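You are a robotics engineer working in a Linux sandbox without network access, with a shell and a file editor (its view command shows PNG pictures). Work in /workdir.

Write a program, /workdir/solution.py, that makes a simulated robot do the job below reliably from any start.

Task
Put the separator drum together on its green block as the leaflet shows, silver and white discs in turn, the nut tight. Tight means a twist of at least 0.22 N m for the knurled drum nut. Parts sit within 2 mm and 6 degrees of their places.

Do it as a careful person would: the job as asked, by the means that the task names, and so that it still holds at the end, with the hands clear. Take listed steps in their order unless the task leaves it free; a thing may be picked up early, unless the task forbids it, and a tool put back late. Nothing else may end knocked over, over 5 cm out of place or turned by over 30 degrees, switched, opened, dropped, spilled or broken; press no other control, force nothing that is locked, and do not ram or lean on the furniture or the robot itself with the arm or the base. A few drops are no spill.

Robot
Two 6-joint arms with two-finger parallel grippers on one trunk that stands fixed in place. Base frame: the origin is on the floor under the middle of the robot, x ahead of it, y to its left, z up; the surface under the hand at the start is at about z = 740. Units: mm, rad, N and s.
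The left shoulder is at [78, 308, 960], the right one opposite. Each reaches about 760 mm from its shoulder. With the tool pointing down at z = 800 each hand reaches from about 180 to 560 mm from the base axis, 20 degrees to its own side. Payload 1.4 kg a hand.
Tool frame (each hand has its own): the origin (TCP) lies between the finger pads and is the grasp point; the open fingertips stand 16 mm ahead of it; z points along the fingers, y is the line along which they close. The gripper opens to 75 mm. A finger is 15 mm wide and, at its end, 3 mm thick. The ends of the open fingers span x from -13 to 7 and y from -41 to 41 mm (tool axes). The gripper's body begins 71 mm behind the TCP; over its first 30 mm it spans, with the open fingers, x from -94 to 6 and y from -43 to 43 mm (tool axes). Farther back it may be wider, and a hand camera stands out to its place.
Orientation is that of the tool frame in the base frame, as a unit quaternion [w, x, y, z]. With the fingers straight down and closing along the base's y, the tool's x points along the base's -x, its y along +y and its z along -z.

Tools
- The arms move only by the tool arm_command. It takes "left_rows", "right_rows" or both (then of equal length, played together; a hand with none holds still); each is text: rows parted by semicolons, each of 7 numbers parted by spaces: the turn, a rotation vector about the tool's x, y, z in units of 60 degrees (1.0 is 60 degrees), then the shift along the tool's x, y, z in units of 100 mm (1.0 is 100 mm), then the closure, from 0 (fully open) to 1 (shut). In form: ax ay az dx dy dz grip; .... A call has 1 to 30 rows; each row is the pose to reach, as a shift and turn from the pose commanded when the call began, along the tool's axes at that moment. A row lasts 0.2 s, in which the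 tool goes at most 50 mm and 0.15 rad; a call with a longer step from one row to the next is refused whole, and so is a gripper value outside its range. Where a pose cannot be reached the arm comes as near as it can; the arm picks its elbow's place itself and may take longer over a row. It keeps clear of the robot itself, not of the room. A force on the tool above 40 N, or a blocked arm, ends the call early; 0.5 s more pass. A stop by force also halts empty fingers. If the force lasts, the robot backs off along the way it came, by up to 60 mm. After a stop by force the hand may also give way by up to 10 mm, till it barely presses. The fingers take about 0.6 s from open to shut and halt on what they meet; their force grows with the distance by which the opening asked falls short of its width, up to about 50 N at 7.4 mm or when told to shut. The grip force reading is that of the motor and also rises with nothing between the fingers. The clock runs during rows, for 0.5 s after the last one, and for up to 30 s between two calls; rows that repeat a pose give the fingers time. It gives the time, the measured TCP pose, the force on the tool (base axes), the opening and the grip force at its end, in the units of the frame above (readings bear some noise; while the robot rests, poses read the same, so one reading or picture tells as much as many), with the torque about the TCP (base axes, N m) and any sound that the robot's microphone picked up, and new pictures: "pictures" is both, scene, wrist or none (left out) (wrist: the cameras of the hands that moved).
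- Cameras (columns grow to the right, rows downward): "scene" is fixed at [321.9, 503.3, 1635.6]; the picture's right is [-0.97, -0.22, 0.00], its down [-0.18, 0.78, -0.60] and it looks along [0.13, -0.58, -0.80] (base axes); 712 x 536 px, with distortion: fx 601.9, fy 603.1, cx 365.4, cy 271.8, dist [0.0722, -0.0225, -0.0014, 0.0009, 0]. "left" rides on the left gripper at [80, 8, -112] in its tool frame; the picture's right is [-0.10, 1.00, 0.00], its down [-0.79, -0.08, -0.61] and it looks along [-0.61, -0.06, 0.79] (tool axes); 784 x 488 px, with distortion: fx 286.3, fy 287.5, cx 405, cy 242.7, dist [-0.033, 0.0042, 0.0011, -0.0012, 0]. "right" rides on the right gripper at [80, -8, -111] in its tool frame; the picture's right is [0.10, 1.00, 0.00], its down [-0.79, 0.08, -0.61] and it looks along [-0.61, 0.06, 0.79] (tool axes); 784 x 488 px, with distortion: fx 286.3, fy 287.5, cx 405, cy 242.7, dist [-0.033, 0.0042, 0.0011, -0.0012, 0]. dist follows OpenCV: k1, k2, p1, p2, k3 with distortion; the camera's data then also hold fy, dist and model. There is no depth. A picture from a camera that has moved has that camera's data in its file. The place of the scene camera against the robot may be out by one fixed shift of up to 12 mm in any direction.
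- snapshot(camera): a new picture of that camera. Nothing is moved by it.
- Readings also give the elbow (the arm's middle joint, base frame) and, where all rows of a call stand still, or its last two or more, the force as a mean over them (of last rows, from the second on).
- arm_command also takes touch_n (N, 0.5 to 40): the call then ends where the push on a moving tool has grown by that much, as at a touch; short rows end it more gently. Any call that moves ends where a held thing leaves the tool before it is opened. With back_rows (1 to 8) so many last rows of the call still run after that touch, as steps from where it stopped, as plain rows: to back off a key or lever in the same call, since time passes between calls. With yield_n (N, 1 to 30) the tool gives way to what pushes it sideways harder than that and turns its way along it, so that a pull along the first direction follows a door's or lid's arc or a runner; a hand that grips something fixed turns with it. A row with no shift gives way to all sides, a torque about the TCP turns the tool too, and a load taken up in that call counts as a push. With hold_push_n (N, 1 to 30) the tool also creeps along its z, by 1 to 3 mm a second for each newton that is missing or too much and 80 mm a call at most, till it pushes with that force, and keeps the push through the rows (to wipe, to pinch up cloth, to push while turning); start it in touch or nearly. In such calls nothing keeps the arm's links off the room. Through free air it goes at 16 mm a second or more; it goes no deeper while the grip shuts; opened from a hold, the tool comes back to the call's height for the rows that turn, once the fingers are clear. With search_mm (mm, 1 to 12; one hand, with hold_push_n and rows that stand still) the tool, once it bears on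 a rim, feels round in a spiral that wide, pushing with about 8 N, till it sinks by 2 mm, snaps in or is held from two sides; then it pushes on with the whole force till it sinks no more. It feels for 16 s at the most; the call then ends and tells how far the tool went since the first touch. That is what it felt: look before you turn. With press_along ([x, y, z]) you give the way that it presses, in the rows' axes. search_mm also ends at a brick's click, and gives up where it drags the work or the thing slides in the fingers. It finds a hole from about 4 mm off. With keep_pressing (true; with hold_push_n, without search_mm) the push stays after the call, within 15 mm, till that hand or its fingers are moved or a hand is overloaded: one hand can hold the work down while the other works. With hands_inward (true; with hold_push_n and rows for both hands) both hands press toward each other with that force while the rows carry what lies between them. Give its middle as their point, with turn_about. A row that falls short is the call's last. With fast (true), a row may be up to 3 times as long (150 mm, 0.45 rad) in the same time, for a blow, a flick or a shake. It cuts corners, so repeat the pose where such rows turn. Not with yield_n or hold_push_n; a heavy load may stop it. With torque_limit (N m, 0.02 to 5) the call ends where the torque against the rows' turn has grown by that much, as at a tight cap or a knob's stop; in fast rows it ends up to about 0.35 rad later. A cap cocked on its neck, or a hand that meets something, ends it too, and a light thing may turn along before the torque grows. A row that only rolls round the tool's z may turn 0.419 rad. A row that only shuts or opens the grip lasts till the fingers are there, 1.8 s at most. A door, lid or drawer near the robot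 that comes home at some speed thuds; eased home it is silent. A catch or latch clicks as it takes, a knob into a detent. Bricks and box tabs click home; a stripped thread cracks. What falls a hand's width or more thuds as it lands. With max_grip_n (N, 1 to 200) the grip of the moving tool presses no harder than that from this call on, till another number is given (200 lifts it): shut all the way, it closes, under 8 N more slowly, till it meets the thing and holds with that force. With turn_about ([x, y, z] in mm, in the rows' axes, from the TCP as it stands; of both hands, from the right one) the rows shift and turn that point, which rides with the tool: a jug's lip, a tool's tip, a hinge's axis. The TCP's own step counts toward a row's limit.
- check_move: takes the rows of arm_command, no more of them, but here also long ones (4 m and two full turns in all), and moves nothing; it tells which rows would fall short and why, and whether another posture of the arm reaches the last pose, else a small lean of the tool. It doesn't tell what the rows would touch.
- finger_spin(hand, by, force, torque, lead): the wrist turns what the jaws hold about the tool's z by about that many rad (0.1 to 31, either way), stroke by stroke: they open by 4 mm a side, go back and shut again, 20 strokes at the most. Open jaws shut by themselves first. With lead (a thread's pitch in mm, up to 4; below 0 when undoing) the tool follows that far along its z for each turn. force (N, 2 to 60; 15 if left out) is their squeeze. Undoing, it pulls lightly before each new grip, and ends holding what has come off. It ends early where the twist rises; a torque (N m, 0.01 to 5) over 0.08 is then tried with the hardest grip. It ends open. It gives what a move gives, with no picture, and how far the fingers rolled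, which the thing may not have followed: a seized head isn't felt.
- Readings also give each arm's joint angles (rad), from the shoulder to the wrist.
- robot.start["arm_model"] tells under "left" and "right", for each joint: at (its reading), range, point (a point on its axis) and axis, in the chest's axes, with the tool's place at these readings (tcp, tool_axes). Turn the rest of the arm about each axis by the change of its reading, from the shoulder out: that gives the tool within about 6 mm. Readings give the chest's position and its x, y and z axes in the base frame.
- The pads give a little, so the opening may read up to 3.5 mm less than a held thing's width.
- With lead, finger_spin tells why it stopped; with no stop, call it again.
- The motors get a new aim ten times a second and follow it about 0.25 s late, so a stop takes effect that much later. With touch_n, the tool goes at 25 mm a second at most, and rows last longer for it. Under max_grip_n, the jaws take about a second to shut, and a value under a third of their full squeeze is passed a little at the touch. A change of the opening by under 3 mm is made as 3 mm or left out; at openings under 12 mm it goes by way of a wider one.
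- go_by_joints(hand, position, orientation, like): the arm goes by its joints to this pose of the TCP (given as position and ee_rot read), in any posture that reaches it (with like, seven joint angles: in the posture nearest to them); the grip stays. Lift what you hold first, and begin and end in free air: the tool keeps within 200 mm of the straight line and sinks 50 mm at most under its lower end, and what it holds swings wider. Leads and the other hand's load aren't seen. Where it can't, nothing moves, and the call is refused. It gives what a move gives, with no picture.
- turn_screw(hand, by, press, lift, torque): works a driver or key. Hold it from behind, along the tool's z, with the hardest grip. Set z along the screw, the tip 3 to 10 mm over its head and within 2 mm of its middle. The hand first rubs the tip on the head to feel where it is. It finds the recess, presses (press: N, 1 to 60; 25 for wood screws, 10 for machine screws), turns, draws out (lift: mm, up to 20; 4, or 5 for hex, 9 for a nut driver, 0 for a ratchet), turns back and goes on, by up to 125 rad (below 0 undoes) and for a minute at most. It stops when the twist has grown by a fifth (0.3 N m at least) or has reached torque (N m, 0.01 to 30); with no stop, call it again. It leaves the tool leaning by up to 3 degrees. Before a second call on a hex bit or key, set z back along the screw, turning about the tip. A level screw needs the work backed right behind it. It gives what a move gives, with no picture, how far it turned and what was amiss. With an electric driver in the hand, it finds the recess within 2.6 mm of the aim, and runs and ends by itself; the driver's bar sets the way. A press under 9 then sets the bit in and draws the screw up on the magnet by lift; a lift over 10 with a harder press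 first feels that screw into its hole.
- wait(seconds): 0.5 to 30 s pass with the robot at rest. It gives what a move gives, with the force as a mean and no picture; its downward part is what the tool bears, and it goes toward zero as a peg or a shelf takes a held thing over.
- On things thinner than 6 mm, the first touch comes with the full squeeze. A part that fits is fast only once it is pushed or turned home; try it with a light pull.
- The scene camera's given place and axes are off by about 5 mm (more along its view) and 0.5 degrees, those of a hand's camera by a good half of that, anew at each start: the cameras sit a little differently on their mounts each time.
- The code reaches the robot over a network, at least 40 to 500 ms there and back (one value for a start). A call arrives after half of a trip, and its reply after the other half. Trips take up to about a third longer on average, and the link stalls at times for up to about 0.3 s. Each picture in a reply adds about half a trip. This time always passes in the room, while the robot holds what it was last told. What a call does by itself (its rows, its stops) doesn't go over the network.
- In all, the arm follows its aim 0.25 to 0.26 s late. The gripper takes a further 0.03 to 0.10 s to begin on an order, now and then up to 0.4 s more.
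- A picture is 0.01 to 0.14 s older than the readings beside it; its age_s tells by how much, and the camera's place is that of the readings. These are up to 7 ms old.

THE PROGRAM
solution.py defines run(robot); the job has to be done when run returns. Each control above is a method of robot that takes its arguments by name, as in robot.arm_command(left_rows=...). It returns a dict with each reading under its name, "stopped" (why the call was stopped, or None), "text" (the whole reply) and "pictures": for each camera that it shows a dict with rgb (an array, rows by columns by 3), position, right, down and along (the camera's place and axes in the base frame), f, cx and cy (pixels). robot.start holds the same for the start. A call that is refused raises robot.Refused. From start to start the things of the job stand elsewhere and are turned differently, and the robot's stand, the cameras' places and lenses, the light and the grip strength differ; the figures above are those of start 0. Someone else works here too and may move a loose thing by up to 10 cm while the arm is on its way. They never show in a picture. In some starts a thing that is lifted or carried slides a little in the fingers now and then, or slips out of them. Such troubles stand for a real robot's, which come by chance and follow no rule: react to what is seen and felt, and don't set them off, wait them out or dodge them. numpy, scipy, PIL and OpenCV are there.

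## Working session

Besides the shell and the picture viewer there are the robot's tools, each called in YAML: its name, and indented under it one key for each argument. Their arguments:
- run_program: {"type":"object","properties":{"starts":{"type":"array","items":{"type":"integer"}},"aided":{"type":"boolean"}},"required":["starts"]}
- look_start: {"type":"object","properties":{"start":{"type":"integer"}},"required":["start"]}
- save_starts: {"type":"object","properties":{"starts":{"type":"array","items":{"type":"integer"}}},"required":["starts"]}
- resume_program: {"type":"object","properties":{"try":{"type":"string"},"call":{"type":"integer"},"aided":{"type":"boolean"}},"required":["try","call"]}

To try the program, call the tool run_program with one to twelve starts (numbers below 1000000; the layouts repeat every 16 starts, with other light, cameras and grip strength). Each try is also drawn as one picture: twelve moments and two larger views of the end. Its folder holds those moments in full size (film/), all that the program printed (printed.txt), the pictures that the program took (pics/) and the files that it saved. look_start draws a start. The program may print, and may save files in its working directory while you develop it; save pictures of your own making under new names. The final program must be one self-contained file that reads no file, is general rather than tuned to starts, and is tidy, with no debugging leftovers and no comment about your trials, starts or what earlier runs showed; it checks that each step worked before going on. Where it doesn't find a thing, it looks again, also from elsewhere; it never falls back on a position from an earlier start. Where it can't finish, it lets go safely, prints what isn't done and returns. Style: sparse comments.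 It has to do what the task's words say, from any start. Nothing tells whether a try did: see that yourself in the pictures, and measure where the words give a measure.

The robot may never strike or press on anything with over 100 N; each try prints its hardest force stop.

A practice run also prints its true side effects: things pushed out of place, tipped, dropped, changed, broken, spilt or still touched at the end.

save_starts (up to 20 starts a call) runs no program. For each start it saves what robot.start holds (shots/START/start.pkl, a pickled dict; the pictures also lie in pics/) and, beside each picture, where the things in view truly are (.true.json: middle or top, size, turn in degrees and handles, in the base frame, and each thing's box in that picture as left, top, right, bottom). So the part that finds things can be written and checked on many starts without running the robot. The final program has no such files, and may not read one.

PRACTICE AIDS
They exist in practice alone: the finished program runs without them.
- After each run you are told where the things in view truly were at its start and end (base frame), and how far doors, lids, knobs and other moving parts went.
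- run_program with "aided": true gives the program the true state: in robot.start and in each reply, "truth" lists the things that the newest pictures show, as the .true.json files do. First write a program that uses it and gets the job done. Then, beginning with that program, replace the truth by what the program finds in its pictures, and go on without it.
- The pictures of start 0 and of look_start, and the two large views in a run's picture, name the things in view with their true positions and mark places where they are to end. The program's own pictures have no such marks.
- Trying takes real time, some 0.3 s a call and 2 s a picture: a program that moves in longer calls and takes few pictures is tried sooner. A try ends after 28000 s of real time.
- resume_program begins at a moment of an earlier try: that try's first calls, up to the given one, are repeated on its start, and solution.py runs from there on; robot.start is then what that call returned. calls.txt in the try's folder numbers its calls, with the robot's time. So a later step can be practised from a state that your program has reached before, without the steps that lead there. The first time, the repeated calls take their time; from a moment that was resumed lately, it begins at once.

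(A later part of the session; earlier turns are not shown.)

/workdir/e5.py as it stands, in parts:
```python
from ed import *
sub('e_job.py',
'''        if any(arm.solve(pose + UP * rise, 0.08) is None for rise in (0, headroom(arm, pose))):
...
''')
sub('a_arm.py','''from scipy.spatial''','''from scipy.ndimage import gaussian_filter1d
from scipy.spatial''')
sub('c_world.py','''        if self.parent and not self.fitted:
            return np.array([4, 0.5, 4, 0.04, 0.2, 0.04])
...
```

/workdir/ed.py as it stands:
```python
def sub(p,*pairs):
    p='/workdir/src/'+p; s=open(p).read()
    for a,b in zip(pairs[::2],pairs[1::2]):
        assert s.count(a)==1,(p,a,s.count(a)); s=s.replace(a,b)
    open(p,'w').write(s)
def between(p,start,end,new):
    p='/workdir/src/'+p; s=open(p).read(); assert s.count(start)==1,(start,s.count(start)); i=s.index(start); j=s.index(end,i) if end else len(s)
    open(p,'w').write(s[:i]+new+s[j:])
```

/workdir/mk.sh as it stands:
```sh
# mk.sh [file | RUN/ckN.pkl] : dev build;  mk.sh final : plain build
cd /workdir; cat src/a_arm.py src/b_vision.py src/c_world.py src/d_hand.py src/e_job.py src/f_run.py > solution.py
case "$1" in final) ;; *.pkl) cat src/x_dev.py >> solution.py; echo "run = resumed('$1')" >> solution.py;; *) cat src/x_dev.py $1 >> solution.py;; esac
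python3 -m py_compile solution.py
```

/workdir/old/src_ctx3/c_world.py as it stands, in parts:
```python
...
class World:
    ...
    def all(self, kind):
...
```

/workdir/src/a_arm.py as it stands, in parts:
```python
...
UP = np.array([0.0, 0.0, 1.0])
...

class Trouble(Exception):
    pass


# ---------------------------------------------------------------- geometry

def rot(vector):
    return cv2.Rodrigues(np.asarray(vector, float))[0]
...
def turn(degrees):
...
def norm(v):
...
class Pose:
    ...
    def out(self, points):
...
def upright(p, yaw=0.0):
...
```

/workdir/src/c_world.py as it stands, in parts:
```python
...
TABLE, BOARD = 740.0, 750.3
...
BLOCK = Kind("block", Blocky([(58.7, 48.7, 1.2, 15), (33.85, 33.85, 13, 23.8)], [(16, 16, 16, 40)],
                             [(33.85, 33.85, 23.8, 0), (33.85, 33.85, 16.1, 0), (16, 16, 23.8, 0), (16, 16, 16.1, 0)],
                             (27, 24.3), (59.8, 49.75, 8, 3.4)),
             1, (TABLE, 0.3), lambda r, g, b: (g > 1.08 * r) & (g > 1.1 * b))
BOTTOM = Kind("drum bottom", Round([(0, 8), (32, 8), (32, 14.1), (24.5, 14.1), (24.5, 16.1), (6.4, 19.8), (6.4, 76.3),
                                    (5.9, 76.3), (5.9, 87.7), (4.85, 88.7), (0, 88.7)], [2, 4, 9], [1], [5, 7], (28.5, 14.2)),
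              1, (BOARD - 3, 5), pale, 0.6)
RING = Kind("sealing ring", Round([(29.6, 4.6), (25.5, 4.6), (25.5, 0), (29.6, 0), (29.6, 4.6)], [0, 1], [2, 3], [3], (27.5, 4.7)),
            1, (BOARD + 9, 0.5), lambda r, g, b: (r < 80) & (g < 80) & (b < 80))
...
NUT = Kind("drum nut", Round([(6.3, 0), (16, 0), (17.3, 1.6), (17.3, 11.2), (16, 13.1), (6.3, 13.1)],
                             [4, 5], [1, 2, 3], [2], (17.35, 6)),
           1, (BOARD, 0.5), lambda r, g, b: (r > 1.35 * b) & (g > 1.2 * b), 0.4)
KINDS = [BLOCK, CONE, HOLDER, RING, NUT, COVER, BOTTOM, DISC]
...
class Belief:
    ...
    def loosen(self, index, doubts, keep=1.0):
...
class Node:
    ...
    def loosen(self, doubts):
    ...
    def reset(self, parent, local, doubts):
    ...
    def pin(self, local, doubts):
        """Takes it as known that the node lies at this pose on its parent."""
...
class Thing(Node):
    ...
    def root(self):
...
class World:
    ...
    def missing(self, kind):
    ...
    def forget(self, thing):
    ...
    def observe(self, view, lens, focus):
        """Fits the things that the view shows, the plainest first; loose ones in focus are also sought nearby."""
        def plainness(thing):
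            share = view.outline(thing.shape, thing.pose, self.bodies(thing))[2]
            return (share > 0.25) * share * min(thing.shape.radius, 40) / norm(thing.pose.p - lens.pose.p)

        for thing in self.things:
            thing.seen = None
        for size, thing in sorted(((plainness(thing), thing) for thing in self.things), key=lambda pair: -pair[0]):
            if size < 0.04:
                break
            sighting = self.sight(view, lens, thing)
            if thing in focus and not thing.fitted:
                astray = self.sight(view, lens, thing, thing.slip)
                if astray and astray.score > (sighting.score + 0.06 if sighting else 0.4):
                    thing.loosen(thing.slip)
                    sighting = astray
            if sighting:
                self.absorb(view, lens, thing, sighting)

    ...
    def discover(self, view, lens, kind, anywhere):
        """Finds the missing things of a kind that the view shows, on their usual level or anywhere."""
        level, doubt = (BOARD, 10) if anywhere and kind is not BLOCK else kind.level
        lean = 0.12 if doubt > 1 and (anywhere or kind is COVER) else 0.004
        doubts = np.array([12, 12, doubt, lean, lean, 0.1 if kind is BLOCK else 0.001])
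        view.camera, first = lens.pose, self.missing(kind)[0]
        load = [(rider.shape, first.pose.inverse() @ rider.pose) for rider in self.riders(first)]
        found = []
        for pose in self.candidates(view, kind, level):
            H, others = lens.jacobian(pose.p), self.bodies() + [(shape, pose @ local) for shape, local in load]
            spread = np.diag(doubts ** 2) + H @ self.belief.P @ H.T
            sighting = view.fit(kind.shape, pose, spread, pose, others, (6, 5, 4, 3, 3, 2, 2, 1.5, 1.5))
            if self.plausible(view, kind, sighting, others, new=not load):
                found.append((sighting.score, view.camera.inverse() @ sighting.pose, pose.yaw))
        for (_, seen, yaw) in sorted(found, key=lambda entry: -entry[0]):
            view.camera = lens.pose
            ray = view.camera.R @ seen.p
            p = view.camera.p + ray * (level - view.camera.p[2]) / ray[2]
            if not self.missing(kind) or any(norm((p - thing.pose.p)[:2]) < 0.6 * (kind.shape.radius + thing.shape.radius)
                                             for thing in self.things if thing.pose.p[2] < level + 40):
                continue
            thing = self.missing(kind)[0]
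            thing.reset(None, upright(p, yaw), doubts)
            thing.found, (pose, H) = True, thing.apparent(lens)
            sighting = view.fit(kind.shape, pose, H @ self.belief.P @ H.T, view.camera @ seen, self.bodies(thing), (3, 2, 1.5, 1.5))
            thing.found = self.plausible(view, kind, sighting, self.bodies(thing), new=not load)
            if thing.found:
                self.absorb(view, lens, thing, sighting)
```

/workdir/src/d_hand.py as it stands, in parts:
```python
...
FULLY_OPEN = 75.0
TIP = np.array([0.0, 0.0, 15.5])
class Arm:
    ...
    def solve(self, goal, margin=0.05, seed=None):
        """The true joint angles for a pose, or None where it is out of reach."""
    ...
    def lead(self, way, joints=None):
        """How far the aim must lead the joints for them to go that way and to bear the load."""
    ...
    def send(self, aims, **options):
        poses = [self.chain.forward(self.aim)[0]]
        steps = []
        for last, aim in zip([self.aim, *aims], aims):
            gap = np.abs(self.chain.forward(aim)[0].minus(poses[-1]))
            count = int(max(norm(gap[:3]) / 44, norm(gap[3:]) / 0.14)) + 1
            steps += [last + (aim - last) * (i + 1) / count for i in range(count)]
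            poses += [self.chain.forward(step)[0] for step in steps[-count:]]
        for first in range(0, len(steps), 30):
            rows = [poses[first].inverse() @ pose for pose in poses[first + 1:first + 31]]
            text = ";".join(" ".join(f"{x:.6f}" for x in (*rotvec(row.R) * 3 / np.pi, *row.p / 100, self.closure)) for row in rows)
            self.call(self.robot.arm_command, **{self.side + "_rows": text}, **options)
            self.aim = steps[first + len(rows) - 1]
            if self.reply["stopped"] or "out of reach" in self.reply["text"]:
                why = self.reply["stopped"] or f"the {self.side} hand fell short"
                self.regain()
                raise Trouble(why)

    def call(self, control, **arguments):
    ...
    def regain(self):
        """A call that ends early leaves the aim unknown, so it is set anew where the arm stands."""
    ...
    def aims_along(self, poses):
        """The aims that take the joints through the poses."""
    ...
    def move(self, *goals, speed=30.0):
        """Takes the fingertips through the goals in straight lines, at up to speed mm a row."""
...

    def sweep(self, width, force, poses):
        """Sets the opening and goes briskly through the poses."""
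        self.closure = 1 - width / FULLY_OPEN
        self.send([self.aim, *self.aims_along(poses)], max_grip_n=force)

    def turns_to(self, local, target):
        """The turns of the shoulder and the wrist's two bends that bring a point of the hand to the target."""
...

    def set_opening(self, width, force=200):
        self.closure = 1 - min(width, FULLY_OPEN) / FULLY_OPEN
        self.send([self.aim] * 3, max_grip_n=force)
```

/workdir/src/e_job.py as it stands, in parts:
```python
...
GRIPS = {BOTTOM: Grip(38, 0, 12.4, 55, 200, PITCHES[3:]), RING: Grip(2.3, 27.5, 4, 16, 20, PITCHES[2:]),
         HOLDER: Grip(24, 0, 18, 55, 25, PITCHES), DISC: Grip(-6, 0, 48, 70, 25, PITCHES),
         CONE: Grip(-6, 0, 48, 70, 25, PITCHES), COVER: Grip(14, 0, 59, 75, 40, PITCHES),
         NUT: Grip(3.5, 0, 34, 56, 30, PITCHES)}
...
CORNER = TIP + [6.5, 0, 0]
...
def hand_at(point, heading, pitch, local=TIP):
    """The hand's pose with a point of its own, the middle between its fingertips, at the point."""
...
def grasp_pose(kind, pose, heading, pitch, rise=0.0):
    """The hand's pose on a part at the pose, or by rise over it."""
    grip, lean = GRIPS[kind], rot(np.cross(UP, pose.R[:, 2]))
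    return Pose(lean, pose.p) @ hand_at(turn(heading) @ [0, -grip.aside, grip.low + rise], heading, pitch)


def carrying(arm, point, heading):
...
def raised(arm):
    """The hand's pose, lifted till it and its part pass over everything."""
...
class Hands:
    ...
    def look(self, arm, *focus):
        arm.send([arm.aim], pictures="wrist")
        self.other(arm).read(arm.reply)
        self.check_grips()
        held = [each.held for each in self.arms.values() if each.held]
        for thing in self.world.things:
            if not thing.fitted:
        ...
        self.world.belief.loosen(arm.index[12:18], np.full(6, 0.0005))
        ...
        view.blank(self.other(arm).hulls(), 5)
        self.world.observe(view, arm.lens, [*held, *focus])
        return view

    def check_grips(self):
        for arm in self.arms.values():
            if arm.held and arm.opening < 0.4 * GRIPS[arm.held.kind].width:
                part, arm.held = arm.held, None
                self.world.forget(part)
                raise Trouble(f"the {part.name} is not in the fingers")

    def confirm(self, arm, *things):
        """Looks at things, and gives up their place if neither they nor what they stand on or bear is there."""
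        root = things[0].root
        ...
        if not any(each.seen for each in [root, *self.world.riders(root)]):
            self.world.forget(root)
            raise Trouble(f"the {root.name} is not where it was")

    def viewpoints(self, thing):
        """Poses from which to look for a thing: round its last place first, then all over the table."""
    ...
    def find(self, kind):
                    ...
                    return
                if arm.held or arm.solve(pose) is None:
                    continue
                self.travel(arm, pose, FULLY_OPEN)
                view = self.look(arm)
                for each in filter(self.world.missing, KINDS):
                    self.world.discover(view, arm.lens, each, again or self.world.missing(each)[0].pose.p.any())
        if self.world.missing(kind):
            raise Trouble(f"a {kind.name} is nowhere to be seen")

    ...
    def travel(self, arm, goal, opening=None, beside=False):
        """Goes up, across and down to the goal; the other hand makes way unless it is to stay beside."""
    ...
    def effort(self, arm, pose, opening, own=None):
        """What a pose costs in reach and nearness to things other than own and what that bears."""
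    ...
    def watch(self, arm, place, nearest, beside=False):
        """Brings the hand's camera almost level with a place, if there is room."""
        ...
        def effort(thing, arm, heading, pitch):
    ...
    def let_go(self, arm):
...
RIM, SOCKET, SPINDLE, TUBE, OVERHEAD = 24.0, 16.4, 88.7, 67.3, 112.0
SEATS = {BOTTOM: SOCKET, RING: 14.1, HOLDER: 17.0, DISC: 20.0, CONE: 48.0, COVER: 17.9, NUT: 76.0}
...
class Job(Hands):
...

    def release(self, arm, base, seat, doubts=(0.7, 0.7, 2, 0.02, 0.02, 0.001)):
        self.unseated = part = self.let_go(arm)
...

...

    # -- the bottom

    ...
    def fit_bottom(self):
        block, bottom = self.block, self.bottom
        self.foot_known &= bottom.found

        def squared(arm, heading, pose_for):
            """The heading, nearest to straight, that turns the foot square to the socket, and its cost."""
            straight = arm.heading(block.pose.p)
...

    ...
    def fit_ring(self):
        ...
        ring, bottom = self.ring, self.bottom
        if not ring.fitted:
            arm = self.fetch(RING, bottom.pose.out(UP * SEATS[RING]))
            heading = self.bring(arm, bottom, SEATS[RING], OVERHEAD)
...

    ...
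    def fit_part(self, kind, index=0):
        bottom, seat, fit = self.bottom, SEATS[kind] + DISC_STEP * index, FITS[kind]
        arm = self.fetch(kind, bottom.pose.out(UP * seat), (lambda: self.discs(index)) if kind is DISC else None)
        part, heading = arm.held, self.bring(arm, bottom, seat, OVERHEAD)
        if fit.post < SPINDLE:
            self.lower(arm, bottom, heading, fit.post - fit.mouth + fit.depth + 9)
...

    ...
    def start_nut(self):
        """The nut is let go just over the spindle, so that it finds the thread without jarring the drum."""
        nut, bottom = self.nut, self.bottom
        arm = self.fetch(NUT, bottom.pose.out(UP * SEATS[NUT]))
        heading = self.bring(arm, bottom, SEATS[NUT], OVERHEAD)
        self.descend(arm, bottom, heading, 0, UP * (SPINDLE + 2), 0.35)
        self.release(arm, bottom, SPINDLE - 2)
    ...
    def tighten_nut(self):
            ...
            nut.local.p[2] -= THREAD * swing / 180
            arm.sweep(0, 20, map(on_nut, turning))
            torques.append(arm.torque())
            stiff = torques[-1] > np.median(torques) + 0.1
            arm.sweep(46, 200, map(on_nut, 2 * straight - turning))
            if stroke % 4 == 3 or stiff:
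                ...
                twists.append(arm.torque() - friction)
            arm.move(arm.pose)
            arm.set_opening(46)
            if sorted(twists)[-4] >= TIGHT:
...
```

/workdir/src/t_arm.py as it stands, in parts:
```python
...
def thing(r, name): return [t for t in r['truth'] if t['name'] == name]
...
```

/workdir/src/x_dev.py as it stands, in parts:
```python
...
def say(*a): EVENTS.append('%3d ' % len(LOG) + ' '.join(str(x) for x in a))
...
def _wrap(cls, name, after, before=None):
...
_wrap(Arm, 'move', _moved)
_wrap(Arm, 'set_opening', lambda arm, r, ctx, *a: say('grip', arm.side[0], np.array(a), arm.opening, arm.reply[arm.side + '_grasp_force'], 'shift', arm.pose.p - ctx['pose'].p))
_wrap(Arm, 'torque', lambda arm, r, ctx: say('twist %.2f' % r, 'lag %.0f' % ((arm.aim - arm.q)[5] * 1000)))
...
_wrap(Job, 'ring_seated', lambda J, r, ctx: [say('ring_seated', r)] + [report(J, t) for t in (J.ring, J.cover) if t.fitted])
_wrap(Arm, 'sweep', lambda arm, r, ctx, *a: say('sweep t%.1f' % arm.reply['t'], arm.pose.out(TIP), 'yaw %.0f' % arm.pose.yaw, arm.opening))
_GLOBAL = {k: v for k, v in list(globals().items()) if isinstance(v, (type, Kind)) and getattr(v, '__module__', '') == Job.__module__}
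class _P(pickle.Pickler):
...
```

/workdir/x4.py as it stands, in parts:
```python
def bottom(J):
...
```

```bash
cd /workdir && cat > e6.py <<'E'
from ed import *
sub('a_arm.py','''class Trouble(Exception):
    pass
''','''class Trouble(Exception):
    pass


class Shortfall(Trouble):
    pass
''')
sub('d_hand.py','''                why = self.reply["stopped"] or f"the {self.side} hand fell short"
                self.regain()
                raise Trouble(why)
''','''                why = self.reply["stopped"]
                self.regain()
                raise Trouble(why) if why else Shortfall(f"the {self.side} hand fell short")
''','''    def sweep(self, width, force, poses):
        """Sets the opening and goes briskly through the poses."""
        self.closure = 1 - width / FULLY_OPEN
        self.send([self.aim, *self.aims_along(poses)], max_grip_n=force)

''','','''    def set_opening(self, width, force=200):
        self.closure = 1 - min(width, FULLY_OPEN) / FULLY_OPEN
        self.send([self.aim] * 3, max_grip_n=force)
''','''    def relax(self):
        """Takes back the aim's lead, so that the hand does not spring when it lets go."""
        self.way = np.zeros(6)
        self.send([self.q + self.lead(0)] * 2)

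    def set_opening(self, width, force=200, onward=()):
        """Sets the fingers and goes briskly through any poses onward; opening under load may cut the call short."""
        self.closure, aims = 1 - min(width, FULLY_OPEN) / FULLY_OPEN, self.aims_along(onward) or [self.aim] * 2
        try:
            self.send([self.aim, *aims], max_grip_n=force)
        except Shortfall:
            self.send(aims)
''')
sub('c_world.py','''                    thing.loosen(thing.slip)
''','''                    thing.loosen(thing.slip)
                    thing.streaks = []
''','''                                             for thing in self.things if thing.pose.p[2] < level + 40):''',
'''                                             for thing in self.things if thing.kind is not BLOCK and thing.pose.p[2] < level + 40):''')
sub('e_job.py','''        self.world.observe(view, arm.lens, [*held, *focus])
        return view
''','''        self.world.observe(view, arm.lens, [*held, *focus])
        self.check_grips()
        return view
''','''            if arm.held and arm.opening < 0.4 * GRIPS[arm.held.kind].width:
                part, arm.held = arm.held, None
                self.world.forget(part)
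                raise Trouble(f"the {part.name} is not in the fingers")
''','''            part, grip = arm.held, arm.held and GRIPS[arm.held.kind]
            if part and arm.opening < max(0.4 * grip.width, 0 if part.seen else grip.width - 5):
                arm.held = None
                self.world.forget(part)
                arm.set_opening(grip.gape)
                raise Trouble(f"the {part.name} is not in the fingers")
''','''            self.world.forget(root)
            raise''','''            for thing in self.world.parts[root.kind]:
                if not thing.parent:
                    self.world.forget(thing)
            raise''','''                if arm.held or arm.solve(pose) is None:
                    continue
                self.travel(arm, pose, FULLY_OPEN)
                view = self.look(arm)
                for each in filter(self.world.missing, KINDS):
                    self.world.discover(view, arm.lens, each, again or self.world.missing(each)[0].pose.p.any())
''','''                if arm.held or arm.solve(pose) is None or norm((pose.p - arm.chain.points[0])[:2]) < 235:
                    continue
                with suppress(Shortfall):
                    self.travel(arm, pose, FULLY_OPEN)
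                    view = self.look(arm)
                    for each in filter(self.world.missing, KINDS):
                        self.world.discover(view, arm.lens, each, again or self.world.missing(each)[0].pose.p.any())
''','''        part, arm.held = arm.held, None
        arm.set_opening(1.3 * GRIPS[part.kind].width + 4)
        return part
''','''        arm.relax()
        arm.set_opening(1.3 * GRIPS[arm.held.kind].width + 4)
        part, arm.held = arm.held, None
        return part
''','''arm.sweep(0, 20, map''','''arm.set_opening(0, 20, map''','''arm.sweep(46, 200, map''','''arm.set_opening(46, 200, map''',
'''            arm.move(arm.pose)
''','''            arm.relax()
''',
'''    grip, lean = GRIPS[kind], rot(np.cross(UP, pose.R[:, 2]))
''','''    grip, lean = GRIPS[kind], rot(np.cross(UP, pose.R[:, 2]))
    if grip.low < 0 and pose.p[2] < BOARD + 7:
        return Pose(lean, pose.p) @ hand_at(turn(heading) @ [-2.5, 0, rise - 0.5], heading, pitch, CORNER)
''','''    """The hand's pose on a part at the pose, or by rise over it."""''',
'''    """The hand's pose on a part at the pose, or by rise over it; a disc off its peg is taken with the fingers' corners."""''')
between('e_job.py','    def release(self','    # -- the bottom','''    def assume(self, part, base, seat):
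        self.unseated, part.found = part, True
        part.reset(base, upright(UP * seat, part.pose.yaw - base.pose.yaw), [0.7, 0.7, 2, 0.02, 0.02, 0.001])
        self.bottom.loosen([0.4, 0.4, 0.05, 0.002, 0.002, 0])

    def release(self, arm, base, seat):
        self.assume(self.let_go(arm), base, seat)
        arm.move(raised(arm), speed=15)

    def check_seat(self, arm, part, seat, play, slack=1.9):
        """Looks from above and, in doubt, from the side."""
        for again in (False, True):
            if again:
                part.loosen([1.5, 1.5, 3, 0.05, 0.05, 0])
                self.watch(arm, part.pose.p + UP * (part.shape.height / 2 + 35), 60)
            self.confirm(arm, part)
            if part.seen and abs(part.local.p[2] - seat) < slack and norm(part.local.p[:2]) < 2 + play and part.local.tilt < 2 * slack:
                part.pin(upright(UP * seat, part.local.yaw), [play, play, 0.3 if slack < 2 else slack, 0.005, 0.005, 1])
                self.unseated = None
                return
        if self.unseated and (not part.seen or part.local.p[2] < seat - slack):
            self.world.forget(part)
        raise Trouble(f"the {part.name} is not seated")

    def landed(self, kind, base, seat, play, slack=1.9):
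        """Whether a part that was lost over the drum lies in its place after all."""
        for part in self.world.missing(kind):
            if part.home and norm((part.pose.p - base.pose.p)[:2]) < 60:
                arm, pose = next((arm, pose) for arm, pose in self.viewpoints(base) if self.effort(arm, pose, FULLY_OPEN) < np.inf)
                self.travel(arm, pose, FULLY_OPEN)
                self.assume(part, base, seat)
                with suppress(Trouble):
                    self.check_seat(arm, part, seat, play, slack)
                    return True
        return False

''')
sub('e_job.py','''        self.foot_known &= bottom.found
''','''        self.foot_known &= bottom.found
        if self.landed(BOTTOM, block, SOCKET, 0.8):
            return
''','''        if not ring.fitted:
            arm = self.fetch''','''        self.landed(RING, bottom, SEATS[RING], 3, 3)
        if not ring.fitted:
            arm = self.fetch''','''FITS[kind]
''','''FITS[kind]
        if self.landed(kind, bottom, seat, 0.5):
            return
''','''        nut, bottom = self.nut, self.bottom
''','''        nut, bottom = self.nut, self.bottom
        if self.landed(NUT, bottom, SPINDLE - 2, 1, 4):
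            return
''')
sub('x_dev.py','''_wrap(Arm, 'sweep', lambda arm, r, ctx, *a: say('sweep t%.1f' % arm.reply['t'], arm.pose.out(TIP), 'yaw %.0f' % arm.pose.yaw, arm.opening))
''','',"np.array(a), arm.opening","np.array(a[:2]), arm.opening")
E
python3 e6.py && sed -n '/def find/,/def park/p' src/e_job.py
```

```text
    def find(self, kind):
        """Makes sure that all things of a kind are found."""
        for again in (False, True):
            for arm, pose in self.viewpoints((self.world.missing(kind) or self.world.parts[kind])[0]):
                if not self.world.missing(kind):
                    return
                if arm.held or arm.solve(pose) is None or norm((pose.p - arm.chain.points[0])[:2]) < 235:
                    continue
                with suppress(Shortfall):
                    self.travel(arm, pose, FULLY_OPEN)
                    view = self.look(arm)
                    for each in filter(self.world.missing, KINDS):
                        self.world.discover(view, arm.lens, each, again or self.world.missing(each)[0].pose.p.any())
        if self.world.missing(kind):
            raise Trouble(f"a {kind.name} is nowhere to be seen")

    def park(self, arm):
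```

```bash
cd /workdir && wc -l src/*.py && cat mk.sh
```

```text
   137 src/a_arm.py
   289 src/b_vision.py
   290 src/c_world.py
   232 src/d_hand.py
   630 src/e_job.py
    10 src/f_run.py
    72 src/old_a_arm.py
   174 src/old_b_vision.py
    56 src/t_arm.py
   119 src/x_dev.py
  2009 total
# mk.sh [file | RUN/ckN.pkl] : dev build;  mk.sh final : plain build
cd /workdir; cat src/a_arm.py src/b_vision.py src/c_world.py src/d_hand.py src/e_job.py src/f_run.py > solution.py
case "$1" in final) ;; *.pkl) cat src/x_dev.py >> solution.py; echo "run = resumed('$1')" >> solution.py;; *) cat src/x_dev.py $1 >> solution.py;; esac
python3 -m py_compile solution.py
```

```bash
cd /workdir && cat src/a_arm.py
```

```text
"""Assembles the separator drum: hand cameras fit the parts' edges, a Kalman filter ties arms and parts together."""
from collections import namedtuple
from contextlib import suppress
from functools import cache

import cv2
import numpy as np
from scipy.linalg import block_diag
from scipy.ndimage import gaussian_filter1d
from scipy.spatial.transform import Rotation

UP = np.array([0.0, 0.0, 1.0])
JOINTS = [0, 1, 3, 4, 5, 6]


class Trouble(Exception):
    pass


class Shortfall(Trouble):
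    pass


# ---------------------------------------------------------------- geometry

def rot(vector):
    return cv2.Rodrigues(np.asarray(vector, float))[0]


def rotvec(matrix):
    return Rotation.from_matrix(matrix).as_rotvec()


def turn(degrees):
    return rot(UP * np.radians(degrees))


def norm(v):
    return np.linalg.norm(v, axis=-1)


def unit(v):
    return v / np.maximum(norm(v), 1e-9)[..., None]


def wrap(degrees, period=360):
    return (degrees + period / 2) % period - period / 2


def bearing(v):
    return np.degrees(np.arctan2(v[1], v[0]))


def tool_axes(heading, pitch):
    """Fingers down, their tips leaning by pitch toward heading (degrees)."""
    return turn(heading) @ rot([0, -np.radians(pitch), 0]) @ np.diag([-1.0, 1.0, -1.0])


class Pose:
    def __init__(self, R, p):
        self.R, self.p = np.array(R, float), np.array(p, float)

    def __matmul__(self, other):
        return Pose(self.R @ other.R, self.R @ other.p + self.p)

    def __add__(self, shift):
        return Pose(self.R, self.p + shift)

    def inverse(self):
        return Pose(self.R.T, -self.R.T @ self.p)

    def out(self, points):
        return points @ self.R.T + self.p

    def into(self, points):
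        return (points - self.p) @ self.R

    def nudged(self, step):
        """Shifted by step[:3] and turned about its own origin by step[3:]."""
        return Pose(rot(step[3:]) @ self.R, self.p + step[:3])

    def minus(self, other):
        return np.r_[self.p - other.p, rotvec(self.R @ other.R.T)]

    @property
    def tilt(self):
        return np.degrees(np.arccos(np.clip(self.R[2, 2], -1, 1)))

    @property
    def yaw(self):
        return bearing(self.R[:, 1]) - 90


def upright(p, yaw=0.0):
    return Pose(turn(yaw), p)


class Chain:
    def __init__(self, start, side):
        model = start["arm_model"][side]
        origin, axes = np.array(start["chest position"]), np.array(start["chest axes"])
        self.at = np.array(model["at"])[JOINTS]
        self.limits = np.array(model["range"])[JOINTS]
        self.points = np.array(model["point"])[JOINTS] @ axes + origin
        self.axes = unit(np.array(model["axis"])[JOINTS] @ axes)
        self.tcp = np.array(model["tcp"]) @ axes + origin
        self.tool = rot(rotvec((np.array(model["tool_axes"]) @ axes).T))

    def forward(self, q):
        """The tool's pose and its Jacobian."""
        R, t, axes, points = np.eye(3), np.zeros(3), [], []
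        for axis, point, angle in zip(self.axes, self.points, q - self.at):
            axes.append(R @ axis)
            points.append(R @ point + t)
            step = rot(axis * angle)
            R, t = R @ step, t + R @ (point - step @ point)
        p, axes = R @ self.tcp + t, np.array(axes)
        return Pose(R @ self.tool, p), np.vstack([np.cross(axes, p - np.array(points)).T, axes.T])

    def inverse(self, goal, q):
        q, weight = q.copy(), np.array([1, 1, 1, 200, 200, 200.0])
        for _ in range(25):
            pose, J = self.forward(q)
            error = goal.minus(pose) * weight
            if np.abs(error).max() < 0.005:
                return q
            J = J * weight[:, None]
            step = np.linalg.solve(J.T @ J + 4 * np.eye(6), J.T @ error)
            q += step * min(1, 0.4 / np.abs(step).max())
        return None

    def room(self, q):
        """The least angle by which q stays within the joints' ranges and short of a stretched elbow."""
        if q is None:
            return -1.0
        return min((q[2] - 0.3) / 2, np.min(q - self.limits[:, 0]), np.min(self.limits[:, 1] - q))
```

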